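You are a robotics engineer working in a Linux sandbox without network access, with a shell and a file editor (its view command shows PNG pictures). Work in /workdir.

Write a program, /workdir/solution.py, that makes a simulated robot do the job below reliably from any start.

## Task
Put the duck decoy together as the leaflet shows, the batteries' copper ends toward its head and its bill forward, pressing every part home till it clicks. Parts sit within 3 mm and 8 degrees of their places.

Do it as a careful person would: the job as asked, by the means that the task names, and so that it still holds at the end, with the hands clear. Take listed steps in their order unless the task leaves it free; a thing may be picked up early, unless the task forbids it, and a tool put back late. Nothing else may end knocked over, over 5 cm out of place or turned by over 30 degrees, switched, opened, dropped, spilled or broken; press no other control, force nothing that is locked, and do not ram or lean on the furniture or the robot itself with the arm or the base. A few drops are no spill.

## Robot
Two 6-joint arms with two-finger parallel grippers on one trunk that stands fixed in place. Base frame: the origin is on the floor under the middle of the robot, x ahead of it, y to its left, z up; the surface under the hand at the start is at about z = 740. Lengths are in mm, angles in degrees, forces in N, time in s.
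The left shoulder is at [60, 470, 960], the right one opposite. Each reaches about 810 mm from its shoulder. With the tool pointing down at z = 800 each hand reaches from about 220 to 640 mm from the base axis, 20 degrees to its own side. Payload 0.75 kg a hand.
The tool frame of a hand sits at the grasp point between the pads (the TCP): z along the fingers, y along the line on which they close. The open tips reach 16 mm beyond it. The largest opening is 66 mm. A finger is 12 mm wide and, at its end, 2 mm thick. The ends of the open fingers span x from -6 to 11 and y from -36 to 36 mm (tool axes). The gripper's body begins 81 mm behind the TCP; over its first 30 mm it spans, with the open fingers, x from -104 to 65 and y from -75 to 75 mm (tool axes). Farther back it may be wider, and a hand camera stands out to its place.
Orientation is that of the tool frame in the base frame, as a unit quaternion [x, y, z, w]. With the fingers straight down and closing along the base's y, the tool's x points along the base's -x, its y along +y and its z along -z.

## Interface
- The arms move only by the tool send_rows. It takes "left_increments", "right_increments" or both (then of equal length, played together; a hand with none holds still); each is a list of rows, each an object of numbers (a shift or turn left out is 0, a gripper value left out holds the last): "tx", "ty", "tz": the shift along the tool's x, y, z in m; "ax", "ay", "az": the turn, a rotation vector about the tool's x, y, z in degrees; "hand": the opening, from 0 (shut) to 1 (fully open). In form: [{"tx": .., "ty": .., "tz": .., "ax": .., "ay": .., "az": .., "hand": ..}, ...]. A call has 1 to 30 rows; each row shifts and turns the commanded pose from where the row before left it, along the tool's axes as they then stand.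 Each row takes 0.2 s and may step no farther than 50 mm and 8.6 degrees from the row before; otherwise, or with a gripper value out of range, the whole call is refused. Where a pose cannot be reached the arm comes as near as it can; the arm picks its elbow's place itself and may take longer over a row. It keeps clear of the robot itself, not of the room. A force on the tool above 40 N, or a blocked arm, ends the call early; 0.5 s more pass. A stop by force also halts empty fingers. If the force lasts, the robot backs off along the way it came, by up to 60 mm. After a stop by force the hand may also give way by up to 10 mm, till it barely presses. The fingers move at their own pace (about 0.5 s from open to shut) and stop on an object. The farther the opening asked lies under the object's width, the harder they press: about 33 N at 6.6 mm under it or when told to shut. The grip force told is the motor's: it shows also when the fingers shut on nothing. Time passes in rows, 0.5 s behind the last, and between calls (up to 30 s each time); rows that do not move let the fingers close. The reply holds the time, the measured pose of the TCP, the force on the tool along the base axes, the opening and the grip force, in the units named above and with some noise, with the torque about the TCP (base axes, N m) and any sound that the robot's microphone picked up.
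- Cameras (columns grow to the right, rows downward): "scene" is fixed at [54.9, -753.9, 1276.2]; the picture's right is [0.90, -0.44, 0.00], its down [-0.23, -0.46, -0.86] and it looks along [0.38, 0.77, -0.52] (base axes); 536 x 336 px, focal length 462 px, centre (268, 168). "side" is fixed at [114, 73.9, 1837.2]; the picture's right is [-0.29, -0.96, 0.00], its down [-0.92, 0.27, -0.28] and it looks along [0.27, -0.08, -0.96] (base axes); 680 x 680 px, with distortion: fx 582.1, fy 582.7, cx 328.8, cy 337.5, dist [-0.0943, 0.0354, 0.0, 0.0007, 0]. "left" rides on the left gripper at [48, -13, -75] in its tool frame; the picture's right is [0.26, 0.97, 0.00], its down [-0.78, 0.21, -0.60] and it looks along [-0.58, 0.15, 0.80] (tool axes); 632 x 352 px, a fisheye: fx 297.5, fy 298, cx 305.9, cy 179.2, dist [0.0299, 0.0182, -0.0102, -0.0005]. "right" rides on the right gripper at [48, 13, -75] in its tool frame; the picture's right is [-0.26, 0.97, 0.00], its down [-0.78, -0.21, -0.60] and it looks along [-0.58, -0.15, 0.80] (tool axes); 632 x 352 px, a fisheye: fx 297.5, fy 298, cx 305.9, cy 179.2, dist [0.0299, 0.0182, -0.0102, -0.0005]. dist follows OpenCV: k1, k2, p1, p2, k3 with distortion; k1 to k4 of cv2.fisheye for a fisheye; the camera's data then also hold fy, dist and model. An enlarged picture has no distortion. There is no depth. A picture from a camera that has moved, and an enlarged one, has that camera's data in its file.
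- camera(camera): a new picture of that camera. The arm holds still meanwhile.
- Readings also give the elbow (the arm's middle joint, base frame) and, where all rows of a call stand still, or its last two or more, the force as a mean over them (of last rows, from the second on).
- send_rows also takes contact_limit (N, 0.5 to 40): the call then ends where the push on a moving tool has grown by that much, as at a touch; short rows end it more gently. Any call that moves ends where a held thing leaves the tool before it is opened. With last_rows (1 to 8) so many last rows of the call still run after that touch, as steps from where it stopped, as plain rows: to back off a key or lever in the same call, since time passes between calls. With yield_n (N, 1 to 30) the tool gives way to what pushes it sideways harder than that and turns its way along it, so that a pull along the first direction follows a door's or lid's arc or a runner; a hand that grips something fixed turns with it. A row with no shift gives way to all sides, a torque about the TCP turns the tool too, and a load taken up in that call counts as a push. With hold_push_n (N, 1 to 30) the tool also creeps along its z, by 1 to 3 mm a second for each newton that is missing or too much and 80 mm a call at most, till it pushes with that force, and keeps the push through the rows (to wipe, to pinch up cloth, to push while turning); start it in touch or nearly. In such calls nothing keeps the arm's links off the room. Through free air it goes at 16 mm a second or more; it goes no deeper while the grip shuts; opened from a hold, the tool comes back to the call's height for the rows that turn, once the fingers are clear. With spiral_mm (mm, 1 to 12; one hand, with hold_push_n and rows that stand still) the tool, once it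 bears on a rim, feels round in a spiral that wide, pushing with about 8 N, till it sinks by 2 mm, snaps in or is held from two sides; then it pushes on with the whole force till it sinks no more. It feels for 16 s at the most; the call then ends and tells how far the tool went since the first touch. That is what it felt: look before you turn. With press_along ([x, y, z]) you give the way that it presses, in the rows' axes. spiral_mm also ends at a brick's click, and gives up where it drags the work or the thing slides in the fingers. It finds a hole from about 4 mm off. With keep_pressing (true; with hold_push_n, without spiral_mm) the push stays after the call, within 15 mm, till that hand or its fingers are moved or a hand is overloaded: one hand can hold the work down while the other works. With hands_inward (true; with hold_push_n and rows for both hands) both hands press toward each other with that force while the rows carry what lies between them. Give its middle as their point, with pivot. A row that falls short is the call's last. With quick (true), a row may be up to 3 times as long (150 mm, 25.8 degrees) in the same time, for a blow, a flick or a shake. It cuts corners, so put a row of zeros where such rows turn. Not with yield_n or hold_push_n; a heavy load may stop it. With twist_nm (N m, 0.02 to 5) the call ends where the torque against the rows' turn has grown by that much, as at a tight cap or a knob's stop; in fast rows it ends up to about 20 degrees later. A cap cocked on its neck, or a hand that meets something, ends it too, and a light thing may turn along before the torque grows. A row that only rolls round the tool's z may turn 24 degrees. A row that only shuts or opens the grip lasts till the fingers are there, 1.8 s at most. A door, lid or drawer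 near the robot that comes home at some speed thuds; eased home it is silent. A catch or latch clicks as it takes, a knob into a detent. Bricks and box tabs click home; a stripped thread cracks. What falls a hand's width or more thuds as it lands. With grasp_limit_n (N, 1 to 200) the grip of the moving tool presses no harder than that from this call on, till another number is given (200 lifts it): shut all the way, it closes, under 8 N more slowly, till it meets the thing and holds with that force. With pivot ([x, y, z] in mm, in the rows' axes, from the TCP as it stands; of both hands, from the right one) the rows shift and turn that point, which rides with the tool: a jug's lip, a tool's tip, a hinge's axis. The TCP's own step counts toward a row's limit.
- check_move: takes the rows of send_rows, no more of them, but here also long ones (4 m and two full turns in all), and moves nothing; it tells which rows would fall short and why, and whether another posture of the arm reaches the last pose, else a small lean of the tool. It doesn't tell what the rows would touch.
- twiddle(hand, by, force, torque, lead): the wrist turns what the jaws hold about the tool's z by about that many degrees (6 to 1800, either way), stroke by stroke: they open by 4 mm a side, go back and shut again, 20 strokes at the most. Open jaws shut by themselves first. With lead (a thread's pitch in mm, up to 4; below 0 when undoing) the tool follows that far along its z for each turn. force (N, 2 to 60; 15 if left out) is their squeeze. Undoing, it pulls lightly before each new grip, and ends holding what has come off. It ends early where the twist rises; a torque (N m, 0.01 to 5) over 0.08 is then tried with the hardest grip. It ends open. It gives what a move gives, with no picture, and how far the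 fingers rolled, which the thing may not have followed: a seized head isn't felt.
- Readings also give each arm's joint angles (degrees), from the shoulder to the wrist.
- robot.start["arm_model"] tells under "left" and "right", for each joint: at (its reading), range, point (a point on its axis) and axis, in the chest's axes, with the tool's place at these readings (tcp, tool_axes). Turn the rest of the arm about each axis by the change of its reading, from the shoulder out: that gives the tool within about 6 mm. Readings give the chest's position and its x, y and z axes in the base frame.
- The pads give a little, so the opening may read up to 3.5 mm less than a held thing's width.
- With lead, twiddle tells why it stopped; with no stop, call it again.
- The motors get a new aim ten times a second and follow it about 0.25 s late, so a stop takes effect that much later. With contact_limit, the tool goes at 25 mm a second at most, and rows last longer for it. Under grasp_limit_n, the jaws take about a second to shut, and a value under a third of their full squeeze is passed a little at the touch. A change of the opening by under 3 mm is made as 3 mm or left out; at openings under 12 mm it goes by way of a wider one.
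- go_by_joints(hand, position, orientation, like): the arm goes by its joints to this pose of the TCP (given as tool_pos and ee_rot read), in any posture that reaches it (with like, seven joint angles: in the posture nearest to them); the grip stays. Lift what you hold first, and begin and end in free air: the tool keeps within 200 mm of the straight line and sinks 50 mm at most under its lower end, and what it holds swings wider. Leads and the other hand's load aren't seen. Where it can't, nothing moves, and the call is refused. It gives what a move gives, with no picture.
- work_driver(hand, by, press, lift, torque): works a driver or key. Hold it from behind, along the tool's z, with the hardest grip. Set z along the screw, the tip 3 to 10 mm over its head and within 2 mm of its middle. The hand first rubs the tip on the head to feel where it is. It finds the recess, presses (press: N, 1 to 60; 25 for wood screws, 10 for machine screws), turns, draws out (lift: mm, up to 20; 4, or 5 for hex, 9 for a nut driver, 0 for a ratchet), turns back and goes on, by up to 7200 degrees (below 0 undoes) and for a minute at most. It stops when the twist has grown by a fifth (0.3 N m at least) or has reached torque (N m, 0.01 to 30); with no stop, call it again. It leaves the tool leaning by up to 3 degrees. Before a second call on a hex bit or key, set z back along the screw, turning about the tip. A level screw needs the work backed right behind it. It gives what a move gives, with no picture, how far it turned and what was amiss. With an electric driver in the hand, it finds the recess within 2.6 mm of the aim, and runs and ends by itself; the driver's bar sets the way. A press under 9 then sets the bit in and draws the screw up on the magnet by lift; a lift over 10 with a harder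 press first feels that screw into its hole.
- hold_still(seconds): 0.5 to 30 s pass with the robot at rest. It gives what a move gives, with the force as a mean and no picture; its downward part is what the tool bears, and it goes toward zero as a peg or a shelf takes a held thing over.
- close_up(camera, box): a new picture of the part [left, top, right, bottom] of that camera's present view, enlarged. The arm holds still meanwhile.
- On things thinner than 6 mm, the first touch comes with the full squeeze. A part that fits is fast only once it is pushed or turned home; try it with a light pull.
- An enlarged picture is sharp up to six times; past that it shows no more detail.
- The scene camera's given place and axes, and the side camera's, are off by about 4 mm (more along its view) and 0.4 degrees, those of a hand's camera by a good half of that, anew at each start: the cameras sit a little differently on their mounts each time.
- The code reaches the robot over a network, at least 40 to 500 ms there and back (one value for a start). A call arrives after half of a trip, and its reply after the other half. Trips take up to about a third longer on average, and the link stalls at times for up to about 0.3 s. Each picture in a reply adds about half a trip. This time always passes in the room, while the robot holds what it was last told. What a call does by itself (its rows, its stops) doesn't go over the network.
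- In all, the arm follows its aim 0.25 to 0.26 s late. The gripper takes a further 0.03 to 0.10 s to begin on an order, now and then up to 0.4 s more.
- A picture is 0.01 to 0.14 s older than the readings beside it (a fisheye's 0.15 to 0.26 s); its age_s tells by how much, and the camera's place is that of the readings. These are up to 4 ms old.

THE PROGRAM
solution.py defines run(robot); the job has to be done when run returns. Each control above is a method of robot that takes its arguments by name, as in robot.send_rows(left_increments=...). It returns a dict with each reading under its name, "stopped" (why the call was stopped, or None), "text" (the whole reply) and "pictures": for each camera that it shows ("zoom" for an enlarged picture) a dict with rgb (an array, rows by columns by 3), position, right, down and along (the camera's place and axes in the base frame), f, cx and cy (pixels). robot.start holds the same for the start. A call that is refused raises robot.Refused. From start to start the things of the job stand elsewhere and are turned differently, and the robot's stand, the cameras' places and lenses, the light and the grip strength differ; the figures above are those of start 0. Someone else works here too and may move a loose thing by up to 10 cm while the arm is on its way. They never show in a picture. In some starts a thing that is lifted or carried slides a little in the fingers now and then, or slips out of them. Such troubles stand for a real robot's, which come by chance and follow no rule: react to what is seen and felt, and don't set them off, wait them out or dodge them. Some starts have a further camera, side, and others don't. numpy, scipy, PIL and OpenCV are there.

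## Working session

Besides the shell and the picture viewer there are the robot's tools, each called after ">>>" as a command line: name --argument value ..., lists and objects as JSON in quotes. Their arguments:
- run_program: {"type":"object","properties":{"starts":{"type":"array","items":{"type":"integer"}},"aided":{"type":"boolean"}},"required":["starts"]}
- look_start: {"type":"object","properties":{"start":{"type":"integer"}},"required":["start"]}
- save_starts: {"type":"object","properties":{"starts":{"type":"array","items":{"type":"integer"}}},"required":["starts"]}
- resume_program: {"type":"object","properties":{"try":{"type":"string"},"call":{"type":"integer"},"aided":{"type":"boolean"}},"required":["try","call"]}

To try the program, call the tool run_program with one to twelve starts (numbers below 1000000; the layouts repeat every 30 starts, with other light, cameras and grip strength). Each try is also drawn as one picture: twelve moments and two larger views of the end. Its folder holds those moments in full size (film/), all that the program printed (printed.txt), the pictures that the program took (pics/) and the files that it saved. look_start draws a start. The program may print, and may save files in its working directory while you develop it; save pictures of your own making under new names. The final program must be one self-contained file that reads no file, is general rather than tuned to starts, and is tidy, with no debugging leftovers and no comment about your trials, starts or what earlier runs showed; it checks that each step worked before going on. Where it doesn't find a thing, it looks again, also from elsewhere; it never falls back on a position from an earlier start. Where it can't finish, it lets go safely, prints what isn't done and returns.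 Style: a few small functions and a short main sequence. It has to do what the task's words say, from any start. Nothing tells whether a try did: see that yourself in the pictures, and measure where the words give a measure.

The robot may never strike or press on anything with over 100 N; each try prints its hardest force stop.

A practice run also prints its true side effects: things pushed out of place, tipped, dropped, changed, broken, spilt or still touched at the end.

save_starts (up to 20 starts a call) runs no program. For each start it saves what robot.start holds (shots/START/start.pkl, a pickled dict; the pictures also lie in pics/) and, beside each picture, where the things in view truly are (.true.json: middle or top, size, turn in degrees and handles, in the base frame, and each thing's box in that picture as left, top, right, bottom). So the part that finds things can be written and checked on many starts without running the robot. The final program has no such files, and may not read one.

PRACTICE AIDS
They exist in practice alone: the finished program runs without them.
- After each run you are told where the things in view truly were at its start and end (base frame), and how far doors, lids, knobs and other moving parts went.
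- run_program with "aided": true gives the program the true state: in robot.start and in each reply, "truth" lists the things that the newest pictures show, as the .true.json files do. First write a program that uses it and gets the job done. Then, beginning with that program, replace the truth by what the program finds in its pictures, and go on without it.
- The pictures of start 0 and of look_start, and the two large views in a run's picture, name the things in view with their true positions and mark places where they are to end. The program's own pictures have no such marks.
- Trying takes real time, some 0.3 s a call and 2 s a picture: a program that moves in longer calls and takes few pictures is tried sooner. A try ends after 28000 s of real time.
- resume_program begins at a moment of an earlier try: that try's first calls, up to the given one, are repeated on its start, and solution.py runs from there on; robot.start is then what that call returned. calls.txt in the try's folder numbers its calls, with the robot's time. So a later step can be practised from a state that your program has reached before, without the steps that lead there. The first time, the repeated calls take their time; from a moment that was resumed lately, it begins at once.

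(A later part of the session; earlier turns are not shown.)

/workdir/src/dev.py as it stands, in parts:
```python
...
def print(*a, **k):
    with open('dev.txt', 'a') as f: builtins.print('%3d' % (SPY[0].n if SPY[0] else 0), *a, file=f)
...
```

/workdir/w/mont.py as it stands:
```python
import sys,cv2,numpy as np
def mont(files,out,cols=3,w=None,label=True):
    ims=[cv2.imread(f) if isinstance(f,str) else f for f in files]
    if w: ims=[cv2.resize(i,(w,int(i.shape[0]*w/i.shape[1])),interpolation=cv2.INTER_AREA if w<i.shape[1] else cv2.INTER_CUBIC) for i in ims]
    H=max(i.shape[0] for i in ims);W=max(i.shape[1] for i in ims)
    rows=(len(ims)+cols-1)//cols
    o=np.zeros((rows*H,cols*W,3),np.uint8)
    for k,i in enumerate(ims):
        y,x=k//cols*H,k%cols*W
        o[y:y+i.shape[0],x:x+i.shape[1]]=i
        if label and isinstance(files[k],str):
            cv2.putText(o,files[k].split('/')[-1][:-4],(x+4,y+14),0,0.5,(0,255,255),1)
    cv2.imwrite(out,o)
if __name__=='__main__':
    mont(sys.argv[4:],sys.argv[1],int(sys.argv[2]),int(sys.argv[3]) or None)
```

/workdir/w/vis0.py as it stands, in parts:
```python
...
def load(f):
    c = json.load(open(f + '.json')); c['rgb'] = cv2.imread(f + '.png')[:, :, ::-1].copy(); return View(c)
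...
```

```bash
cd /workdir; cat src/e_bench.py src/f_parts.py src/g_plan.py
```

```text
# ---------------------------------------------------------------- the bench: where things are, and the free ways

class Bench:
    def __init__(self, robot):
        self.robot, self.arms = robot, [Arm(robot, "right"), Arm(robot, "left")]
        self.duck, self.leaflet, self.parts, self.sightings = None, None, [], []
        self.random = np.random.default_rng(0)

    @property
    def table(self):
        return self.duck[2, 3] + TABLE

    def things(self, *but):
        """Shapes and poses of what has been found on the bench."""
        but += tuple(arm.held[0] for arm in self.arms if arm.held)
        return ([(shape, T) for shape, T in ((DUCK, self.duck), (LEAFLET, self.leaflet)) if T is not None]
                + [(part.shape, part.place.pose) for part in self.parts if part.place and part not in but])

    def room(self, points, *but, limit=30., table=True):
        """How near the points come to anything, up to limit."""
        if self.duck is None:
            return min(limit, points[:, 2].min() - RIM - 135)
        if table:
            limit = min(limit, points[:, 2].min() - self.table)
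        zones = [(FIXTURES, self.duck), (STAND, np.eye(4))]
        if self.leaflet is None:
            zones += [(LEAFLET, self.duck @ shift(145, y, TABLE)) for y in (-90, 90)]
        for shape, T in self.things(*but) + zones:
            limit = shape.distance(T, points, limit)
        return limit

    def clearance(self, arm, q, width=None, *but, limit=30.):
        """How near the arm's hand and forearm come to anything."""
        elbow, wrist, tool = arm.links(q)
        hand = carry(tool, hand_points(round(arm.width if width is None else width)))
        forearm = self.room(np.linspace(elbow, wrist, 10), *but, limit=limit + 40) - 40
        return self.room(hand, *but, limit=forearm)

    def all_clearance(self, arm, q, limit=30.):
        """The same with what the hand holds."""
        free = self.clearance(arm, q, limit=limit)
        if arm.held:
            part, grip = arm.held
            free = self.room(carry(arm.forward(q) @ grip, part.shape.skin()), limit=free)
        return free

    def travel(self, arm, goal):
        """Takes the arm to these joint angles through free air."""
        if arm.adrift:
            arm.anchor()
        ends = [(arm.forward(q)[:3, 3], self.all_clearance(arm, q) - 2) for q in (arm.q, goal)]

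        def free(q):
            need = min([25] + [room + .2 * np.linalg.norm(arm.forward(q)[:3, 3] - at) for at, room in ends])
            return self.all_clearance(arm, q) >= need

        for attempt in range(200):
            rise = np.outer(self.random.uniform(0, min(attempt * 4, 45), 2), [0, -1, 0, 0, 0, 0])
            vias = np.array([arm.q, goal]) + rise + self.random.normal(0, attempt / 10, (2, 6))
            stops = [arm.q, *np.clip(vias, LOWEST, HIGHEST), goal]
            path = [q for a, b in zip(stops, stops[1:])
                    for q in np.linspace(a, b, int(np.max(np.abs(b - a) / [2, 2, 2, 4, 4, 6])) + 2)[1:]]
            if all(free(path[k]) for k in self.random.permutation(len(path))):
                return arm.move(stops[1:], 45)
        raise Trouble(f"there is no free way for the {arm.name} arm")

    def use(self, arm):
        """Gets the other arm out of this one's way."""
        for other in self.arms:
            if other is not arm and other.q[0] > -25:
                self.travel(other, np.array([-35, -20, 105, 0, 95, 0.]))
        return arm

    def viewpoints(self, arm, target, distances, slant=50, room=45, count=60):
        """Joint angles from which the arm's camera sees the target past its fingers."""
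        found, ray = [], arm.mount[:3, :3] @ unit(np.array([0, -.33, 1]))
        for _ in range(3000):
            lean = turn(z=self.random.uniform(-180, 180)) @ turn(y=180 - slant * self.random.uniform() ** .5)
            camera = shift(*target) @ lean @ turn(z=self.random.uniform(-180, 180))
            camera = camera @ shift(z=-self.random.uniform(*distances))
            tool = camera @ turn(*np.degrees(np.cross(ray, [0, 0, 1]))) @ shift(*-arm.mount[:3, 3])
            if arm.spare(tool) > 5 and self.clearance(arm, arm.joints(tool), WIDEST, limit=room) >= room:
                if not any(shape.hides(T, camera[:3, 3], [target + [0, 0, 20]])[0] for shape, T in self.things()[:2]):
                    found.append(arm.joints(tool))
            if len(found) == count:
                break
        return found

    def view_from(self, arm, q, target, radius, covers=()):
        self.travel(self.use(arm), q)
        return arm.look(target, radius, covers)

    def view_of(self, target, radius, distances, but=(), toward=np.zeros(3)):
        """A view of the target from a posture near the present one, if possible from the side toward; or None."""
        for slant, arm in product((55 if toward.any() else 25, 60), self.arms[::1 if target[1] < 0 else -1]):
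            spots = self.viewpoints(arm, target, distances, slant, 35, 12)
            if spots:
                eyes = unit(np.array([(arm.forward(q) @ arm.mount)[:3, 3] for q in spots]) - target)
                way = np.abs(spots - arm.q) @ [1, 1, 1, .5, .5, .3]
                return self.view_from(arm, spots[np.argmin(way - 400 * eyes @ toward)], target, radius, self.things(*but))

    def find_duck(self):
        """Looks over the bench until the body's bay shows."""
        guesses = [shift(x, y, RIM) @ turn(z=yaw)
                   for x, y, yaw in product((380, 450, 520), range(-320, 401, 60), range(-9, 10, 3))]
        for y, arm in product((0, -200, 200, 0, -350, 350), self.arms):
            target = np.array([450, y, RIM])
            spots = y * arm.side < 150 and self.viewpoints(arm, target, (350, 430), 35, count=15)
            if spots:
                view = self.view_from(arm, min(spots, key=lambda q: np.abs(q - arm.q).sum()), target, 260)
                shown = [T for T in guesses if view.shows(T[None, :3, 3])[0]]
                match = best_fit(DUCK, [view], search(DUCK, view, shown, 70, 8), [20, 20, 20, 5, 5, 5])
                print('  first', arm.name, y, '%.2f' % match.share, match.count)  #dev
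                if match.share > .78 and match.count > 170:
                    self.duck, self.sightings = shift(*match.pose[:2, 3], RIM), [(view, view.inward @ match.pose)]
                    return self.calibrate()
        raise Trouble("the duck's body is not in sight")

    def sight_duck(self, view):
        """Finds the duck in a view and learns from it."""
        axis = self.duck[:3, 3] - view.eye
        guesses = [nudge(self.duck, np.r_[axis * k, unit(axis) * a]) for k in (0, -.06, .06) for a in range(-9, 10, 3)]
        found = [self.duck] + search(DUCK, view, guesses, np.linalg.norm(axis) / 6, 4)
        match = best_fit(DUCK, [view], found, [10, 10, 10, 4, 4, 4])
        print('  sight', view.arm.name, '%.2f' % match.share, match.count)  #dev
        if match.share > .72:
            self.sightings.append((view, view.inward @ match.pose))
            self.calibrate()

    def calibrate(self):
        """Fits the duck's pose and both arms' errors to all sightings of the duck."""
        usual = np.tile([.6, .6, .6, 2, 2, 3, 2, 2, 2, .25, .25, .25], 2)

        def misfit(x):
            duck, errors = shift(*x[:3]) @ turn(z=x[3]), dict(zip(self.arms, x[4:].reshape(2, 12)))
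            each = [gap(v.poses(errors[v.arm])[1] @ T, duck) / [.4, .4, .4, .25, .25, .25] for v, T in self.sightings]
            return np.r_[np.ravel(each), (x[2] - RIM) / 2, x[4:] / usual]

        x = np.r_[self.duck[:3, 3], gap(self.duck, np.eye(4))[5], self.arms[0].error, self.arms[1].error]
        x = least_squares(misfit, x, loss="soft_l1", f_scale=2, max_nfev=20).x
        self.duck, self.arms[0].error, self.arms[1].error = shift(*x[:3]) @ turn(z=x[3]), x[4:16], x[16:]
        off = np.abs(misfit(x)[:6 * len(self.sightings)]).reshape(-1, 6).max(1)
        self.misfit = off  #dev
        if len(off) > 5 and off.max() > 6:
            print('  dropped', off)  #dev
            del self.sightings[off.argmax()]
            self.calibrate()

    def learn_arm(self, arm):
        """Views the duck from postures as unlike as may be, which shows the arm's errors."""
        chosen, target = [arm.q], carry(self.duck, (15, 0, 0))
        for count, distances, slant in ((7, (190, 330), 50), (3, (190, 330), 50), (5, (300, 450), 65)):
            spots = self.viewpoints(arm, target, distances, slant, count=120)
            for _ in range(count if spots else 0):
                chosen.append(max(spots, key=lambda q: np.linalg.norm((chosen - q) * [3, 2, 2, 1, 2, .5], axis=1).min()))
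            for q in sorted(chosen[-count:] if spots else [], key=lambda q: q[3]):
                self.sight_duck(self.view_from(arm, q, target, 110))
            if sum(view.arm is arm for view, _ in self.sightings) >= 7:
                return
        raise Trouble(f"the {arm.name} hand's camera does not make out the duck")


# ---------------------------------------------------------------- the parts

UP = np.array([0, 0, 1.])
FAN = [turn(y=pitch) for pitch in range(-45, 46, 15)]
PLAY = 8  # the jaws open this much wider than a part
Grasp = namedtuple("Grasp", "tool width firm")  # tool is in the part's frame; only a firm grasp serves for fitting
# Where a part can be. In a seat or hole, out leads out of it; the part is past its mouth, and then clear, so far out.
Place = namedtuple("Place", "pose out mouth clear toll", defaults=(0 * UP, 0, 0, 0))


def grasps(frames, reach, width, firm=True):
    """The fingers come down each frame's z and close along its y, with their tips so far past its origin."""
    return [Grasp(F @ turn(y=180) @ turn(z=flip) @ shift(-2.3, 0, reach - 16), width, firm)
            for F in frames for flip in (0, 180)]


class Part:
    """A part with its grasps, its poses at rest on the table, and the turns that leave it the same (twins)."""

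    def __init__(self, name, shape, tint, holds, rests, seat, twins=(np.eye(4),), loose=(), side=0):
        self.name, self.shape, self.tint, self.seat, self.twins, self.loose = name, shape, tint, seat, twins, loose
        self.grasps = [g for g in holds if shape.distance(inv(g.tool), hand_points(g.width + PLAY), 2) >= 1.8]
        rests = [T @ shift(*-shape.middle) for T in rests]
        self.rests = [shift(z=-carry(T, shape.points)[:, 2].min()) @ T for T in rests]
        self.side, self.place, self.firm, self.home = side, None, True, False


def battery(x):
    holds = grasps(FAN, 6, 26) + grasps([turn(z=90) @ F for F in FAN], 6, 50, False)
    return Part("battery", BATTERY, DARK, holds, [np.eye(4)], Place(shift(x, 0, -16.6), UP, 24, 48),
                [turn(x=roll) for roll in (0, -8, 8, -16, 16)])


def receiver():
    holds = grasps([shift(z=z) @ turn(y=pitch) for z in (0, 4) for pitch in range(-135, 136, 15)], 2, 26)
    holds += grasps([turn(y=face) @ turn(z=90) @ F for face in (-90, 90) for F in FAN], 2, 25, False)
    return Part("receiver", RECEIVER, YELLOW, holds, [turn(y=90), np.eye(4)], Place(shift(-56.8, 0, -21.5), UP, 11, 52),
                [np.eye(4), turn(z=180)])


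def hatch():
    holds = [g for yaw, width in ((0, 12), (90, 47))
             for g in grasps([shift(z=12) @ turn(z=yaw) @ F for F in FAN], 4.5, width)]
    return Part("hatch", HATCH, DARK, holds, [np.eye(4)], Place(np.eye(4), UP, 7, 30), [np.eye(4), turn(z=180)])


def head():
    neck = [shift(z=9.5) @ turn(z=side * around) @ turn(y=90 - min(rise, (around - 80) * .8))
            for side in (1, -1) for around in (60, 75, 90, 100, 110, 120, 135, 150) for rise in (-40, -20, 0, 20, 40)]
    holds = grasps(np.unique(neck, axis=0), 6, 35) + grasps([shift(6, 0, 40) @ F for F in FAN], 10, 41)
    holds += grasps([shift(46, 0, 34.4) @ turn(y=14) @ turn(x=side) @ F for side in (90, -90) for F in FAN], 6, 17, False)
    seat = Place(shift(107, 0, 1.8), UP, 16, 36)
    return Part("head", HEAD, GREEN, holds, [turn(x=87), turn(x=-87)], seat,
                loose=[seat._replace(pose=seat.pose @ turn(z=yaw)) for yaw in range(0, 360, 15)])


def wing(side):
    """The leaflet shows the left wing (side 1) brown side up, and the right one white side up."""
    hub = [shift(y=19) @ turn(y=roll) @ turn(x=pitch) @ turn(z=90)
           for roll in range(0, 360, 15) for pitch in (-30, -15, 0, 15) if abs(roll % 180 - 90) > 20]
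    seat = Place(shift(37.2, side * 72.4, -41.8) @ turn(x=90 - side * 90), np.array([0, side, 0.]), 17, 36)
    return Part("wing", WING, PAPER, grasps(hub, 9, 15), [np.eye(4), turn(y=180)], seat,
                loose=[seat._replace(pose=seat.pose @ shift(y=3) @ turn(y=roll)) for roll in range(0, 360, 15)], side=side)


# ---------------------------------------------------------------- planning: which hand takes a part how, and where to

BACK = 60  # the hand comes at a part, and leaves it, from this far along its fingers


def in_base(bench, place, toll=0.):
    return place._replace(pose=bench.duck @ place.pose, out=bench.duck[:3, :3] @ place.out, toll=toll)


def free_spots(bench, part, count=500):
    """Places on the table where the part can be put down to be taken anew."""
    spots = []
    for x, y, yaw in bench.random.uniform([-150, -380, 0], [90, 380, 360], (count, 3)):
        T = bench.duck @ shift(x, y, TABLE) @ turn(z=yaw) @ part.rests[bench.random.integers(len(part.rests))]
        room = bench.room(carry(T, part.shape.skin(14.)), part, table=False)
        if room > 12 and x > part.shape.radius - 190:
            spots.append(Place(T, toll=(30 - room) / 6 + abs(y) / 200))
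    return spots


def reach_costs(bench, arm, places, twins, holds):
    """The cost of each hold at each twin of each place, as far as the arm's joints and the table's top tell."""
    T = np.array([p.pose for p in places])[:, None, None] @ np.array(twins)[:, None] @ np.array([g.tool for g in holds])
    lift = np.array([shift(*p.out * p.clear) for p in places])[:, None, None]
    spare = np.min([arm.spare(X) for X in (T, T @ shift(z=-BACK), lift @ T)], axis=0)
    corners = np.array([hand_shape(g.width + PLAY).points for g in holds])
    height = np.einsum("pthi,hni->pthn", T[..., 2, :3], corners).min(-1) + T[..., 2, 3] - bench.table
    fit_for = np.array([[g.firm or not p.mouth for g in holds] for p in places])[:, None]
    return np.where((spare > 2) & (height > .8) & fit_for, np.maximum(12 - spare, 0) ** 2 / 16, np.inf)


def room_cost(bench, part, arm, grasp, place, twin):
    """The cost of how near the hand comes to things when it takes or leaves the part at a place."""
    T = place.pose @ twin @ grasp.tool
    away = shift(*place.out * place.clear) @ T if place.clear else T @ shift(z=-BACK)
    room = bench.clearance(arm, arm.joints(T), grasp.width + PLAY, part, limit=8)
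    for X in (T @ shift(z=-BACK / 2), T @ shift(z=-BACK), away):
        if room > .5:
            room = min(room, bench.clearance(arm, arm.joints(X), grasp.width + PLAY, part, limit=16) / 2)
    room = min(room, bench.room(carry(away @ inv(grasp.tool), part.shape.skin()), part, limit=8))
    return 12 / room - 1.5 if room > .5 else np.inf


def cheapest_chain(bench, part, between):
    """Links the part's place, or the hand that has it, to its seat by holds and places in between."""
    holder = [arm for arm in bench.arms if arm.held]
    holds = part.grasps + [Grasp(inv(arm.held[1]), round(arm.width + 1), part.firm) for arm in holder]
    places = [in_base(bench, part.seat), part.place or Place(np.eye(4))] + between
    cost = np.concatenate([reach_costs(bench, arm, places, part.twins, holds) for arm in bench.arms], axis=2)
    hands, n = list(product(bench.arms, holds)), len(places)
    start = n + len(holds) * (bench.arms.index(holder[0]) + 1) - 1 if holder else 1
    if holder:
        cost[:, :, len(holds) * (2 - bench.arms.index(holder[0])) - 1] = cost[1] = np.inf
    checked, graph = set(), np.zeros((n + len(hands),) * 2)
    tolls = np.array([[6 + place.toll / 2] for place in places])
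    for _ in range(1500):
        graph[:n, n:] = cost.min(1) + tolls
        total, nearer = dijkstra(graph, directed=False, indices=0, return_predecessors=True)
        if np.isinf(total[start]):
            break
        chain = [start]
        while chain[-1]:
            chain.append(nearer[chain[-1]])
        links = [(min(pair), cost[min(pair), :, max(pair) - n].argmin(), max(pair) - n) for pair in zip(chain, chain[1:])]
        if checked.issuperset(links):
            return total[start], [(*hands[h], places[p]._replace(pose=places[p].pose @ part.twins[t])) for p, t, h in links]
        for p, t, h in set(links) - checked:
            cost[p, t, h] += room_cost(bench, part, *hands[h], places[p], part.twins[t])
            checked.add((p, t, h))
    return np.inf, None


def plan(bench, part):
    """The steps (arm, grasp, place) by which the part is taken and put, in turn, till it is in its seat."""
    between = [in_base(bench, place, 8.) for place in part.loose]
    cost, steps = cheapest_chain(bench, part, between)
    if cost > 26 and not (part.side and steps):
        cost, steps = min((cost, steps), cheapest_chain(bench, part, between + free_spots(bench, part)), key=lambda c: c[0])
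    if steps is None:
        raise Trouble(f"no hand can take the {part.name} to its seat")
    bench.cost = cost
    return steps
```

```bash
cd /workdir; cat src/h_find.py src/i_handle.py src/x5.py src/dev.py src/build.sh
```

```text
# ---------------------------------------------------------------- finding the parts

ON_TABLE = [8, 8, 2, 4, 4, 10]  # how far off a guess at a lying part may be


def table_grid(bench):
    x, y = np.mgrid[-200:380:4, -450:480:4]
    return carry(bench.duck, np.stack([x, y, 0 * x + TABLE + 14], axis=-1))


def seen_cells(view, grid):
    return cv2.erode(np.uint8(view.shows(grid.reshape(-1, 3))).reshape(grid.shape[:2]), np.ones((3, 3))) > 0


def blobs(bench, view, part):
    """The points over the table where the view shows a patch of the part's colour and size."""
    grid = table_grid(bench)
    seen = seen_cells(view, grid) & ((grid[..., 1] - bench.duck[1, 3]) * part.side >= 0)
    if not seen.any():
        return []
    colour = np.log(cv2.remap(view.image, np.float32(view.pixels(grid)), None, cv2.INTER_LINEAR) + 1)
    strength = np.clip((colour - np.median(colour[seen], axis=0)) @ part.tint, 0, 25 / part.shape.radius) * seen
    xx, xy, yy = (gaussian_filter(strength, part.shape.radius / 12, order=d) for d in ((2, 0), (1, 1), (0, 2)))
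    roundness = -(xx + yy) - np.hypot(xx - yy, 2 * xy)
    peaks = (roundness == cv2.dilate(roundness, np.ones((11, 11)))) & (roundness > roundness.max() / 5)
    return grid[peaks][np.argsort(-roundness[peaks])[:5]]


def shown(view, shape, T):
    """The share of a shape that lies open to the view."""
    return 0. if T is None else view.shows(carry(T, shape.skin())).mean()


def recognise(bench, part, views, point, radius):
    """The match in the first view for the part lying within radius of a point; all views have a say in it."""
    guesses = [shift(*point[:2], bench.table) @ turn(z=yaw) @ rest for rest in part.rests for yaw in range(0, 360, 10)]
    matches = [fit(part.shape, views[:1], T, ON_TABLE) for T in search(part.shape, views[0], guesses, radius, 10, True)]
    return max(matches, default=Match(None, 0., 0),
               key=lambda m: m.score + sum(fit(part.shape, [v], m.pose, [3] * 6).score for v in views[1:]))


def inspect(bench, part, view, point):
    """Looks at what may be the part from near by, till it is plain how it lies; tells whether it is the part."""
    views, radius, toward = [view], part.shape.radius, np.zeros(3)
    match = recognise(bench, part, views, point, 10 + radius / 2)
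    if match.share < .75 or shown(view, part.shape, match.pose) < .45:
        return False
    print('  blob', part.name, point - bench.duck[:3, 3], '%.2f' % match.share, match.count)  #dev
    for _ in range(4):
        if part.shape is RECEIVER:  # only its label tells which way round it is
            toward = match.pose[:3, 2]
            plain = len(views) > 1 and any(unit(v.eye - match.pose[:3, 3]) @ toward > .25 for v in views[:-1])
        else:
            plain = match.share > .8 and shown(views[0], part.shape, match.pose) > .8
        point = carry(match.pose, part.shape.middle)
        near = None if plain else bench.view_of(point, radius + 40, (170 + radius, 230 + radius), [part], toward)
        if near is None:
            break
        views.insert(0, near)
        match = recognise(bench, part, views, point, 15)
        print('    near', gap(match.pose, bench.duck) if match.count else None, '%.2f' % match.share, match.count)  #dev
        if match.share < .65:
            return False
    part.place = Place(match.pose)
    return True


def find_leaflet(bench):
    """Finds where the leaflet stands; till then the arms keep out of every place where it may stand."""
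    guesses = [bench.duck @ shift(185, y, TABLE) @ turn(z=yaw) for y in (-70, 0, 70) for yaw in range(-12, 13, 3)]
    views = []
    for y in (200, -200) * 3:
        views += filter(None, [bench.view_of(carry(bench.duck, (140, y, TABLE)), 240, (350, 440))])
        found = [T for view in views for T in search(LEAFLET, view, guesses, 70, 2, level=True)]
        found = [T @ shift(y=along) for T in found for along in range(-60, 61, 15)]
        match = best_fit(LEAFLET, views, found, [10, 10, 1, .2, .3, 4], (20, 14, 10))
        print('  leaflet', match.count and gap(match.pose, bench.duck), '%.2f' % match.share, match.count)  #dev
        if len(views) > 1 and match.share > .7 and match.count > 150:
            bench.leaflet = match.pose
            return


def survey(bench, parts, near=None):
    """Looks at what has been seen least of the table, first of all near a point, till these parts are found."""
    grid = table_grid(bench)

    def around(point, radius):
        return np.exp(-np.sum((grid - point)[..., :2] ** 2, axis=2) / radius ** 2)

    unseen = .05 + around(carry(bench.duck, (30, -270, 0)), 250) + around(carry(bench.duck, (30, 270, 0)), 250)
    unseen += 0 if near is None else 20 * around(near, 100)
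    for shape, T in bench.things()[:2]:
        unseen *= 1 - .9 * shape.hides(T, T[:3, 3] + 1000 * UP, grid.reshape(-1, 3)).reshape(unseen.shape)
    for part in parts:
        part.place = None
    for _ in range(30):
        target = grid.reshape(-1, 3)[gaussian_filter(unseen, 14, mode="constant").argmax()]
        unseen *= 1 - .6 * around(target, 90)
        view = bench.view_of(target, 240, (330, 440))
        print('  survey', (target - bench.duck[:3, 3])[:2], view and view.arm.name)  #dev
        if view:
            unseen *= 1 - .85 * cv2.erode(np.float32(seen_cells(view, grid)), np.ones((9, 9)))
            for part in sorted(parts, key=lambda p: -p.shape.radius):
                view.covers = bench.things()
                if part.place is None:
                    any(inspect(bench, part, view, point) for point in blobs(bench, view, part))
        if all(part.place for part in parts):
            return
    raise Trouble("not in sight: " + ", ".join(part.name for part in parts if part.place is None))


# ---------------------------------------------------------------- taking and fitting the parts

def look_again(bench, arm, part, radius=25):
    """The part's pose from where the hand is now, or None if it is not about where it was."""
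    place, shape = part.place, part.shape
    view = arm.look(carry(place.pose, shape.middle), shape.radius + radius, bench.things(part))
    axis, span = (place.out, 10) if place.mouth else (UP, 2)
    guesses = [nudge(place.pose, np.r_[0, 0, 0, axis * 6 * k]) for k in range(-span, span + 1)]
    guesses = [place.pose] + search(shape, view, guesses, radius, span, level=True)
    match = best_fit(shape, [view], guesses, np.r_[4, 4, 2, 3 + 3 * np.abs(axis)])
    print('  look', part.name, gap(match.pose, place.pose), '%.2f' % match.share, match.count)  #dev
    return match.pose if match.share > .6 else None


def look_in_hand(bench, arm, sure):
    """Finds how the part sits in the fingers, where it may have slid; gives the view."""
    part, grip = arm.held
    view, T, axes = arm.look(arm.tool[:3, 3], 75), arm.tool @ grip, arm.tool[:3, :3]
    match = fit(part.shape, [view], T, [.3] * 6 if sure else [2, 1, 2, 3, 4, 3], (4, 3) if sure else (12, 8, 4, 3), axes)
    guesses = [arm.tool @ turn(y=angle) @ grip for angle in range(-40, 41, 8)]
    slid = best_fit(part.shape, [view], [T] + search(part.shape, view, guesses, 12), [4, 1, 4, 2, 6, 2], (12, 8, 4, 3), axes)
    print('  in hand', gap(inv(arm.tool) @ match.pose, grip), '%.2f' % match.share, match.count, 'slid', slid.count and gap(inv(arm.tool) @ slid.pose, grip), '%.2f' % slid.share, slid.count)  #dev
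    match = slid if slid.share > match.share + .1 else match
    if match.share > .55:
        arm.held = part, inv(arm.tool) @ match.pose
    return view


def take(bench, part, arm, grasp, place):
    """Closes the hand on the part; tells whether the part was where the plan had it."""
    part.place, T = place, place.pose @ grasp.tool
    play = max([PLAY] + [p for p in (12, 16) if bench.clearance(arm, arm.joints(T), grasp.width + p, part) > 2])
    bench.use(arm).grip(grasp.width + play)
    bench.travel(arm, arm.joints(T @ shift(z=-BACK)))
    seen = look_again(bench, arm, part)
    if seen is None:
        survey(bench, [part], place.pose[:3, 3])
        return False
    part.place, T = place._replace(pose=seen), seen @ grasp.tool
    if np.any(apart(seen, place.pose) > [8, 12]) or arm.spare(T) < 0:
        return False
    arm.settle(T @ shift(z=-18), T[:3, 2], 1.5)
    arm.straight(T, 9)
    print('  at grasp', gap(arm.tool, T))  #dev
    arm.grip(0)
    print('  width', arm.width, grasp.width, gap(arm.tool, T))  #dev
    arm.held, part.firm = (part, inv(arm.tool) @ seen), grasp.firm
    if not -6 < arm.width - grasp.width < 5:
        raise Trouble(f"the fingers did not close on the {part.name}")
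    return True


def lift(arm):
    """Takes the held part out of its place."""
    part = arm.held[0]
    if part.place:
        place, part.place = part.place, None
        arm.straight(shift(*place.out * place.clear) @ arm.tool if place.clear else arm.tool @ shift(z=-BACK))


def let_go(arm, place):
    part, grip = arm.held
    part.place, arm.held = place._replace(pose=arm.tool @ grip), None
    arm.grip(arm.width + PLAY + 1)
    arm.straight(arm.tool @ shift(z=-BACK))


def press(arm, place, forces, done):
    """Pushes the held part into its place harder and harder, till done() says so."""
    grip = arm.held[1]
    start = pose(place.pose[:3, :3], (arm.tool @ grip)[:3, 3])
    for force in [*forces, 0]:
        if not force or not done():
            T = shift(*place.out * (gap(arm.tool @ grip, start)[:3] @ place.out)) @ start
            arm.lean(T @ inv(grip), T[:3, 3], -force * place.out)
            print('    press', force, gap(arm.tool @ grip, place.pose), 'F', arm.force, arm.width, arm.clicks)  #dev


def put(bench, part, arm, place, last):
    """Puts the held part at the place, and presses it home if that is its seat."""
    out = place.out if place.mouth else UP

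    def tool(height):
        return shift(*out * height) @ place.pose @ inv(arm.held[1])

    def height():
        return gap(arm.tool @ arm.held[1], place.pose)[:3] @ out

    turning = bool(part.place and part.place.mouth) and apart(part.place.pose, place.pose)[0] < 8
    arc = arm.line(tool(max(height(), 1))) if turning else None
    turning = arc is not None and min(bench.clearance(arm, q) for q in arc) > 0
    if turning:
        arm.move(arc, 15)
    else:
        lift(arm)
        look_in_hand(bench, arm, False)
        bench.travel(arm, arm.joints(tool(place.clear) if place.mouth else tool(0) @ shift(z=-BACK)))
    view, clicks = look_in_hand(bench, arm, not turning), arm.clicks
    if place.mouth:
        view.covers = bench.things()[2:] + [(part.shape, arm.tool @ arm.held[1])]
        duck = fit(DUCK, [view], bench.duck, [1, 1, .5, .2, .2, .3], (10, 5, 3))
        print('  duck', gap(duck.pose, bench.duck), '%.2f' % duck.share, duck.count)  #dev
        if duck.share > .6:
            place = place._replace(pose=duck.pose @ inv(bench.duck) @ place.pose)
    if arm.spare(tool(0)) < 0 or bench.clearance(arm, arm.joints(tool(0))) < -1:
        print('  cannot put', arm.spare(tool(0)), bench.clearance(arm, arm.joints(tool(0))))  #dev
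        return
    if not turning:
        arm.settle(tool(place.mouth + 4), out, 1. if place.mouth else 1.5)
    print('  above', gap(arm.tool, tool(place.mouth + 4)), 'F', arm.force)  #dev
    part.place = place
    for depth in [place.mouth - 6] * (place.mouth > 0 and not turning) + [0]:
        arm.straight(tool(depth), 5)
        print('  in %.0f' % depth, gap(arm.tool, tool(depth)), 'F', arm.force, arm.width, arm.clicks - clicks)  #dev
        if height() > place.mouth - 3.5:
            break
    if place.mouth:
        for _ in range(2):
            if arm.clicks == clicks and height() > place.mouth - 3.5:
                arm.feel(-out, 8)
                print('  felt', gap(arm.tool, tool(0)), 'F', arm.force, arm.width, arm.clicks - clicks)  #dev
        if arm.clicks == clicks and height() > place.mouth - 3.5:
            raise Trouble(f"the {part.name} caught on its way in")
        press(arm, place, range(8, 45 if last else 15, 6), lambda: arm.clicks > clicks or height() < (-7 if last else 4))
    part.home = last and arm.clicks > clicks
    let_go(arm, place)


def recover(bench, part):
    """Gets the hands free after a step that went wrong."""
    for arm in bench.arms:
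        if arm.held and arm.width < 5:
            arm.held, near = None, arm.tool[:3, 3]
            arm.grip(20)
            arm.straight(arm.tool @ shift(z=-BACK))
            survey(bench, [part], near)
        elif arm.held:
            lift(arm)


def install(bench, part):
    upset = False
    for _ in range(8):
        try:
            if upset:
                recover(bench, part)
            upset, steps = False, plan(bench, part)
            print(part.name, '%.0f' % bench.cost, [(a.name, g.width, gap(p.pose, bench.duck).round().astype(int).tolist()) for a, g, p in steps[1 - len(steps) % 2::2]], 'from', steps[0][0].name, np.round(steps[0][2].pose @ steps[0][1].tool, 1)[:3, 2])  #dev
            if any(arm.held for arm in bench.arms) or take(bench, part, *steps.pop(0)):
                put(bench, part, steps[0][0], steps[0][2], len(steps) == 1)
        except Trouble as trouble:
            print(trouble)
            upset = True
        if part.home:
            look_again(bench, next(arm for arm in bench.arms if arm.q[0] > -25), part)  #dev
            return
    raise Trouble(f"the {part.name} is not fitted")
def run(robot):
    b = start(robot)
    try:
        b.find_duck()
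        for arm in b.arms: b.learn_arm(arm)
        print('duck', gap(b.duck, np.eye(4)), b.misfit.max(), b.arms[0].error, b.arms[1].error)
        find_leaflet(b)
        survey(b, b.parts); show(b)
        for k, p in enumerate(b.parts):
            save_state(b, 's%d' % k); install(b, p)
    except Exception: print(traceback.format_exc())
    finally:
        b.robot.save(); dump_views(b); builtins.print([p.name for p in b.parts if not p.home])


# ---------------------------------------------------------------- development only
import pickle, time
np.set_printoptions(precision=1, suppress=True, linewidth=220)
import builtins, sys, traceback
SPY = [None]
def print(*a, **k):
    with open('dev.txt', 'a') as f: builtins.print('%3d' % (SPY[0].n if SPY[0] else 0), *a, file=f)
class Spy:
    def __init__(s, robot):
        s.robot, s.start, s.Refused, s.log, s.n, s.t0, s.last = robot, robot.start, robot.Refused, [], 0, time.time(), robot.start
        s.truth = robot.start.get('truth'); SPY[0] = s
    def __getattr__(s, name):
        def call(**k):
            r = getattr(s.robot, name)(**k); s.n += 1
            d = {a: b for a, b in r.items() if a not in ('pictures',)}
            d['call'], d['args'], d['n'] = name, k, s.n
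            s.log.append(d)
            if 'time_s' in r: s.last = r
            if r.get('heard') or r.get('stopped'): print('      **', r.get('heard'), str(r.get('stopped'))[:70], [v for k, v in r.items() if 'since the first' in k])
            if r.get('truth'): s.truth = r['truth']
            return r
        return call
    def save(s):
        pickle.dump(s.log, open('log.pkl', 'wb')); print('calls', s.n, 'real %.0f s' % (time.time() - s.t0), 'robot', s.last['time_s'])
VIEWS = []
_look = Arm.look
def look(self, point, radius, covers=()):
    v = _look(self, point, radius, covers); v.n = self.robot.n; v.width = self.width; v.tag = TAG[0]; VIEWS.append(v); return v
Arm.look = look
TAG = ['']
_fit = fit
def fit(shape, views, *a, **k):
    m = _fit(shape, views, *a, **k)
    for v in views:
        if m.count and hasattr(v, 'n'):
            best = v.__dict__.setdefault('fits', {}); name = next(n for n in ('DUCK','HEAD','HATCH','WING','BATTERY','RECEIVER','LEAFLET') if globals()[n] is shape)
            if name not in best or m.score > best[name][1]: best[name] = (v.inward @ m.pose, m.score)
    return m
def dump_views(bench, name='views.pkl'):
    pickle.dump(dict(duck=bench.duck, error={a.name: a.error for a in bench.arms},
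        views=[dict(n=v.n, arm=v.arm.name, read=v.read, mount=v.arm.mount, f=v.f, centre=v.centre, width=v.width, tag=v.tag, fits=getattr(v, 'fits', {})) for v in VIEWS]), open(name, 'wb'))
def save_state(b, name):
    pickle.dump(dict(duck=b.duck, leaflet=b.leaflet, arms=[dict(error=a.error, aim=a.aim, trim=a.trim, adrift=a.adrift, held=a.held and (b.parts.index(a.held[0]), a.held[1])) for a in b.arms], n=b.robot.n,
        parts=[dict(place=p.place and tuple(p.place), home=p.home, firm=p.firm) for p in b.parts]), open(name + '.pkl', 'wb'))
    print('STATE', name, 'call', b.robot.n, 'time', b.robot.last['time_s'], 'real %.0f' % (time.time() - b.robot.t0))
def load_state(b, name):
    D = pickle.load(open(name, 'rb')); b.duck, b.leaflet = D['duck'], D.get('leaflet'); b.robot.n += D['n']
    for p, d in zip(b.parts, D['parts']):
        if 'place' in d: p.__dict__.update(d); p.place = p.place and Place(*p.place)
    for a, d in zip(b.arms, D['arms']):
        a.adrift = False; a.__dict__.update(d); a.held = a.held and (b.parts[a.held[0]], a.held[1])
def start(robot):
    b = Bench(Spy(robot)); b.parts = [battery(40), battery(-11.8), receiver(), hatch(), head(), wing(1), wing(-1)]; return b
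def show(b):
    for p in b.parts: print(' ', p.name, p.place and gap(p.place.pose, b.duck))
def said(r):
    t = r['text']; return ' | '.join(l for l in t.split('\n') if not l.startswith(('left', 'right', 'chest', 'time_s', 'truth')))[:400]
def tell(robot, name):
    return [(t['centre'], t['yaw'], t['tilt']) for t in robot.truth or [] if name in t['name']]
#!/bin/bash
cd /workdir/src
cat [a-i]_*.py > ../w/core.py
cat ../w/core.py dev.py $@ > ../solution.py
python3 -c "import sys;sys.path.insert(0,'/workdir');import solution"
```

View /workdir/start0/pics/000_scene.png

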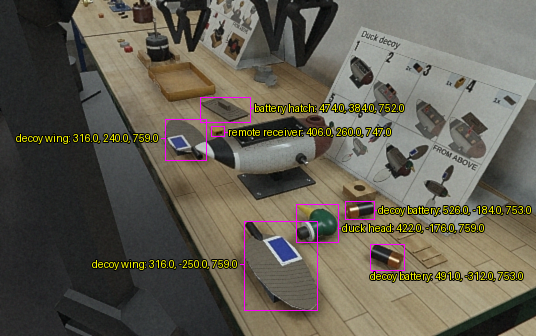

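```bash
cd /workdir; ls; ls w; ls runs | tail -30; cat w/lay.py; cat w/sm.py; cat w/lg.sh; cat src/res.sh src/x2.py; cat w/ed.py
```

```text
pics
runs
shots
solution.py
src
start0
w
a.png
b.png
ba.py
ba1.pkl
base0.py
c1.py
c2.py
c3.py
c4.py
c5.py
cam0.py
core.py
duckm.py
duckp.pkl
dv.py
ed.py
f12.png
f2.png
f4.png
f7.png
fing.py
grid.py
headp.pkl
hm.py
jm.py
jm2.py
kin0.py
kin1.py
l1.txt
l2.txt
lay.py
lg.sh
lib0.py
mont.py
plot.py
rec.pkl
rect.py
ref2.py
refine.py
scene0.png
scene12.png
scene24.png
side0.png
side12.png
side18.png
side24.png
side6.png
sm.py
st1.py
sv.py
t1.pkl
t1.py
t10.py
t11.py
t12.py
t2.pkl
t2.py
t3.pkl
t3.py
t4.py
t5.py
t6.py
t7.py
t8.py
t9.py
vis0.py
why.py
020_start14
020_start2
020_start20
020_start21
020_start22
020_start24
020_start28
020_start5
020_start8
020_start9
021_start14
022_start14
023_start14
024_start14
025_start0
025_start14
025_start2
025_start22
026_start0
026_start1
026_start10
026_start11
026_start12
026_start15
026_start22
026_start29
026_start3
026_start4
026_start6
026_start7
from dv import *
import time,sys
def truth(s):
    seen={}
    for g in sorted(glob.glob(f'/workdir/shots/{s}/**/*.true.json',recursive=True)):
        J=json.load(open(g));J=J if isinstance(J,list) else J.get('things',J)
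        for t in J:
            c=t.get('centre') or t.get('middle');seen[(t['name'],tuple(c))]=dict(t,c=np.array(c,float))
    return list(seen.values())
def bench(s,flip=1,hflip=1):
    b=Bench(R);Tr=truth(s);get=lambda k:[t for t in Tr if k in t['name']]
    W=sorted(get('decoy wing'),key=lambda t:-t['c'][1]);b.duck=shift(W[0]['c'][0]+106,W[0]['c'][1]-245,866)
    b.parts=[battery(40),battery(-11.8),receiver(),hatch(),head(),wing(1),wing(-1)]
    P=[shift(*t['c'])@turn(z=t['yaw']) for t in get('decoy battery')]
    t=get('receiver')[0];P.append(shift(*t['c'])@turn(z=t['yaw'])@turn(y=90*flip))
    t=get('hatch')[0];P.append(shift(*t['c'][:2],747)@turn(z=t['yaw']))
    t=get('duck head')[0];P.append(shift(*t['c'])@turn(z=t['yaw'])@turn(x=t['tilt']*hflip)@shift(*-HEAD.middle));P[-1][2,3]+=max(0,740-carry(P[-1],HEAD.points)[:,2].min())
    P+=[shift(*W[0]['c'])@shift(y=-110),shift(*W[1]['c'])@shift(y=110)@turn(z=180)]
    for p,T in zip(b.parts,P): p.place=Place(T)
    t=(get('duck decoy leaflet')+[dict(c=b.duck[:3,3]+[290,20,0],yaw=-88)])[0];b.leaflet=shift(*t['c'][:2],740)@turn(z=t['yaw']+90)@shift(x=-96.5)
    return b
def kind(b,p): return 'seat' if p.clear and not p.toll else 'hole' if p.clear else 'table'
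if __name__=='__main__':
  for s in map(int,sys.argv[1:]):
    b=bench(s%30,*[(1,1),(-1,-1)][s//30]);out=[]
    for p in b.parts:
        t=time.time()
        try: st=plan(b,p);o='%s %.0f '%(p.name[:4],b.cost)+''.join(a.name[0].upper()+kind(b,pl)[0] for a,g,pl in st[1::2])
        except Trouble as e: o=p.name[:4]+' NONE'
        out.append('%-22s'%(o+' %.0fs'%(time.time()-t)));p.place=in_base(b,p.seat)
    print(s,''.join(out),flush=True)
import sys,glob,re
for d in sorted(glob.glob('/workdir/runs/%s_start*'%sys.argv[1]),key=lambda d:int(d.split('start')[1])):
    out=[];last=''
    try: L=open(d+'/dev.txt').read().split('\n')
    except: continue
    for l in L:
        m=re.match(r' *(\d+) (.*)',l)
        if not m: continue
        n,t=m.groups();s=t.strip()
        if s.startswith('STATE s'): out.append('\n  %s:'%s[6:8]+n)
        elif re.match(r'(battery|receiver|hatch|head|wing) \d',t): out.append('P')
        elif s.startswith('felt'): out.append('f')
        elif s.startswith('press') and s.split()[1]!='0': last=s.split()[1]
        elif s.startswith('survey') and len(out)>0 and out[-1][0]!='V' and any('s0' in o for o in out): out.append('V'+n)
        elif s.startswith('**') and 'snap' in s: out.append('snap>%s'%last);last=''
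        elif s.startswith('**') and 'None stopped' not in s: out.append(s[3:12]+n)
        elif s.startswith('cannot'): out.append('cannot'+n)
        elif t.startswith(('the ','no ','not ','there')): out.append('[%s %s]'%(n,re.sub(r'the |was stopped: stopped in row \d+ \(\w+ hand\)','',s)[:38]))
        elif s.startswith('calls'): out.append('\n  '+s)
    T=' '.join(out).replace('\n  ',' | ')
    print(d.split('/')[-1],T)
#!/bin/bash
# lg.sh try from to
awk -v a=$2 -v b=$3 '$1+0>=a && $1+0<=b && $1 ~ /^[0-9]+$/' /workdir/runs/$1/dev.txt | grep -v -E "${4:-settle}" | sed -E 's/ +/ /g; s/stopped in row [0-9]+ \((left|right) hand\): //; s/\[ /[/g' | cut -c1-${W:-150}
#!/bin/bash
cd /workdir/src; echo "STATE = '/workdir/runs/$1/$2.pkl'" > state.py; ./build.sh state.py x2.py; python3 -c "
import pickle;print('call',pickle.load(open('/workdir/runs/$1/$2.pkl','rb'))['n'])"
def run(robot):
    b = start(robot)
    try:
        load_state(b, STATE)
        for k, p in enumerate(b.parts):
            if not p.home:
                save_state(b, 's%d' % k); install(b, p)
    except Exception: print(traceback.format_exc())
    finally:
        b.robot.save(); dump_views(b); builtins.print([p.name for p in b.parts if not p.home])
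def sub(f,a,b):
    f='/workdir/src/'+f;s=open(f).read(); assert s.count(a)==1,(f,a,s.count(a)); open(f,'w').write(s.replace(a,b))
def between(f,a,z,b):
    """replace from a up to (not including) z"""
    f='/workdir/src/'+f;s=open(f).read(); assert s.count(a)==1,(f,a,s.count(a)); i=s.index(a); k=s.index(z,i+len(a)) if z else len(s); open(f,'w').write(s[:i]+b+s[k:])
```

```bash
cd /workdir; ls runs/026_start3 | head -30; cat runs/026_start3/printed.txt | tail -5; python3 w/sm.py 026 | cut -c1-900
```

```text
calls.txt
dev.txt
film
film.png
log.pkl
pics
printed.txt
s0.pkl
s1.pkl
s2.pkl
s3.pkl
s4.pkl
s5.pkl
s6.pkl
solution.py
views.pkl
[]
026_start0  | s0:63 P snap>  | s1:82 P snap>38 [102 right arm : force on tool passed its l] pop None 103 P [117 right arm : force on tool passed its l] [118 no hand can take battery to its seat] [118 no hand can take battery to its seat] [118 no hand can take battery to its seat] [118 no hand can take battery to its seat] [118 no hand can take battery to its seat] [118 no hand can take battery to its seat]  | calls 118 real 396 s robot 308.5
026_start1  | s0:69 P P snap>  | s1:111 P P snap>8  | s2:148 P P P snap>14 f  | s3:195 P snap>20  | s4:219 P P f snap>32  | s5:262 P snap>14  | s6:285 P f P V317 [317 no hand can take wing to its seat] [317 no hand can take wing to its seat] [317 no hand can take wing to its seat] [317 no hand can take wing to its seat] [317 no hand can take wing to its seat] [317 no hand can take wing to its seat]  | calls 317 real 858 s robot 817.3
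026_start3  | s0:67 P snap>  | s1:88 P [95 fingers did not close on battery] V99 P snap>8  | s2:120 P P snap>8  | s3:163 P snap>20  | s4:187 P P f snap>38  | s5:231 P f snap>20  | s6:255 P P f snap>26  | calls 301 real 772 s robot 699.7
026_start4  | s0:58 P P snap>  | s1:93 P snap>8  | s2:118 P P snap>14  | s3:158 P V164 P snap>20  | s4:187 P P P f snap>32  | s5:233 P f snap>38  | s6:254 P P f thud None296 P V303 [305 no hand can take wing to its seat] [305 no hand can take wing to its seat] [305 no hand can take wing to its seat] [305 no hand can take wing to its seat] [305 no hand can take wing to its seat]  | calls 305 real 740 s robot 678.6
026_start6  | s0:79 P [88 right arm : held thing left tool; comm] V93 P P snap>  | s1:127 P cannot139 P P snap>8  | s2:169 P P cannot198 P P cannot218 P P P f snap>38  | s3:270 P snap>8  | s4:294 P P f snap>32  | s5:336 P snap>38 f  | s6:359 P P P snap>8  | calls 433 real 1016 s robot 976.9
026_start7  | s0:71 P snap>  | s1:93 P snap>8  | s2:117 P P P snap>14  | s3:169 P f snap>20  | s4:190 P f P P snap>20  | s5:258 P f snap>8  | s6:278 P P P P P f snap>14  | calls 352 real 873 s robot 805.5
026_start10  | s0:69 P P snap>8  | s1:108 P V115 P P snap>14  | s2:160 P P P snap>8  | s3:212 P f snap>32  | s4:242 P [254 right arm : held thing left tool; comm] V259 P P [287 left arm : held thing left tool; comma] V292 P f snap>14  | s5:314 P snap>20 f  | s6:336 P P P snap>14  | calls 414 real 1040 s robot 1030.2
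026_start11  | s0:70 P P snap>8  | s1:108 P P snap>8  | s2:149 P P P snap>32  | s3:202 P snap>20  | s4:224 P f snap>26  | s5:250 P snap>20  | s6:274 P P P snap>14  | calls 344 real 885 s robot 859.2
026_start12  | s0:65 P thud stop75 [75 right arm : held thing left tool; comm] V80 P P V106 P P [136 left arm : held thing left tool; comma] V143 P [154 fingers did not close on battery] V160 P P  | calls 196 real 649 s robot 546.8
026_start15  | s0:73 P V78 P thud stop87 [87 right arm : held thing left tool; comm] V92 P snap>8  | s1:118 P snap>8  | s2:140 P P P snap>14 f pop None 194  | s3:197 P f f P snap>14  | s4:242 P f P V269 [335 not in sight: head] [335 no hand can take head to its seat] [335 no hand can take head to its seat] [335 no hand can take head to its seat] [335 no hand can take head to its seat] [335 no hand can take head to its seat] [335 no hand can take head to its seat]  | calls 335 real 1100 s robot 1056.2
026_start22  | s0:64 P P snap>  | s1:100 P snap>8  | s2:119 P P P P snap>14  | s3:187 P f P [230 left arm : force on tool passed its li] P f snap>26  | s4:251 P P f P V306 [373 not in sight: head] [373 no hand can take head to its seat] [373 no hand can take head to its seat] [373 no hand can take head to its seat] [373 no hand can take head to its seat] [373 no hand can take head to its seat]  | calls 373 real 1044 s robot 979.5
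026_start29  | s0:64 P P snap>14  | s1:106 P P snap>8  | s2:147 P V153 P cannot166 P P P f snap>26 pop None 214  | s3:217 P f snap>32  | s4:240 P P f snap>32  | s5:289 P snap>14  | s6:312 P P [345 there is no free way for right arm] P f snap>20  | calls 362 real 937 s robot 835.5
```

```bash
cd /workdir; cat > w/slips.py <<'E'
import glob,pickle,sys,numpy as np
for d in sorted(glob.glob('/workdir/runs/0[2-9]*_start*')):
    try: L=pickle.load(open(d+'/log.pkl','rb'))
    except: continue
    for k,r in enumerate(L):
        if r.get('stopped') and 'left tool' in r['stopped']:
            a='left' if 'left_increments' in r['args'] else 'right'
            print(d.split('/')[-1],r['n'],a,r[a+'_tool_pos'],'prev',L[k-1].get(a+'_tool_pos'),L[k-1].get(a+'_grip_width'),r.get('heard'),r['stopped'][:40],len(r['args'][a+'_increments']))
E
python3 w/slips.py; cat w/dv.py | head -60; cat w/sv.py
```

```text
from core import *
import pickle,glob,json
np.set_printoptions(precision=2,suppress=True,linewidth=220)
START=pickle.load(open('/workdir/shots/0/start.pkl','rb'))
class R:
    start=START
    hold_still=camera=staticmethod(lambda **k:START)
def views(run,name='views.pkl'):
    run='/workdir/runs/'+run;D=pickle.load(open(run+'/'+name,'rb'));arms={h:Arm(R,h) for h in('left','right')};F=sorted(glob.glob(run+'/pics/*zoom.png'));out=[]
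    for h in arms: arms[h].error=D['error'][h]
    for d,f in zip(D['views'],F[-len(D['views']):]):
        v=View.__new__(View);v.__dict__.update(d);v.arm=arms[d['arm']];v.covers=[];v.file=f
        v.rgb=cv2.imread(f)[:,:,::-1].copy();v.image=np.sqrt(np.float32(v.rgb)+10);v.fingers=finger_shape(round(d['width']));v.arm.mount=d['mount'];v.place();out.append(v)
    return out,D['duck']
def draw(v,items,scale=1.,gamma=.7,crop=None,dots=True):
    im=cv2.resize((255*(v.rgb[:,:,::-1]/255)**gamma).astype(np.uint8),None,fx=scale,fy=scale,interpolation=cv2.INTER_CUBIC)
    for shape,T in items:
        X,n,tint=shape.edges(v,T)
        if not len(X): continue
        u=v.pixels(carry(T,X));at,s=v.crossings(u,n,tint,4);ok=(s*np.exp(-.5*(at/.9)**2)).max(1)>.15
        for p,o in zip(u,ok): cv2.circle(im,tuple(((p+.5)*scale*16-8).astype(int).tolist()),16,(0,255,0) if o else (255,0,255),-1,cv2.LINE_AA,4)
    if crop is not None: x0,y0,x1,y1=(np.array(crop)*scale).astype(int);im=im[y0:y1,x0:x1]
    return im
from dv import *
import sys,core
from mont import mont
ims=[]
cols,w=int(sys.argv[1]),int(sys.argv[2])
for a in sys.argv[3:]:
    if '_' in a: V,duck=views(a);run=a;continue
    raw=a.endswith('r');n=int(a.rstrip('r'));v=min(V,key=lambda v:abs(v.n-n))
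    im=draw(v,[] if raw else [(getattr(core,k),v.camera@T) for k,(T,sc) in getattr(v,'fits',{}).items() if sc>0],scale=w/v.rgb.shape[1])
    cv2.putText(im,'%s %d'%(run,v.n),(4,14),0,.5,(0,255,255),1);ims.append(im)
mont(ims,'/workdir/w/a.png',cols)
```

```bash
cd /workdir; sed -i "s/'left tool' in/'held thing' in/" w/slips.py; python3 w/slips.py | cut -c1-220
```

```text
025_start2 195 left [449.0, 118.4, 970.3] prev None None None stopped in row 13 (left hand): the held  17
026_start10 254 right [462.0, -41.6, 965.6] prev None None None stopped in row 4 (right hand): the held  30
026_start10 287 left [479.8, 277.5, 820.1] prev [451.6, 278.7, 769.8] 34.8 None stopped in row 10 (left hand): the held  10
026_start12 75 right [494.4, -76.7, 1004.6] prev None None thud stopped in row 17 (right hand): the held 24
026_start12 136 left [430.3, -44.5, 812.2] prev [475.4, -47.0, 760.2] 49.0 None stopped in row 10 (left hand): the held  10
026_start15 87 right [478.5, -356.6, 877.9] prev None None thud stopped in row 5 (right hand): the held  12
026_start6 88 right [478.7, -224.5, 821.0] prev [482.1, -226.7, 761.3] 25.1 None stopped in row 10 (right hand): the held 10
```

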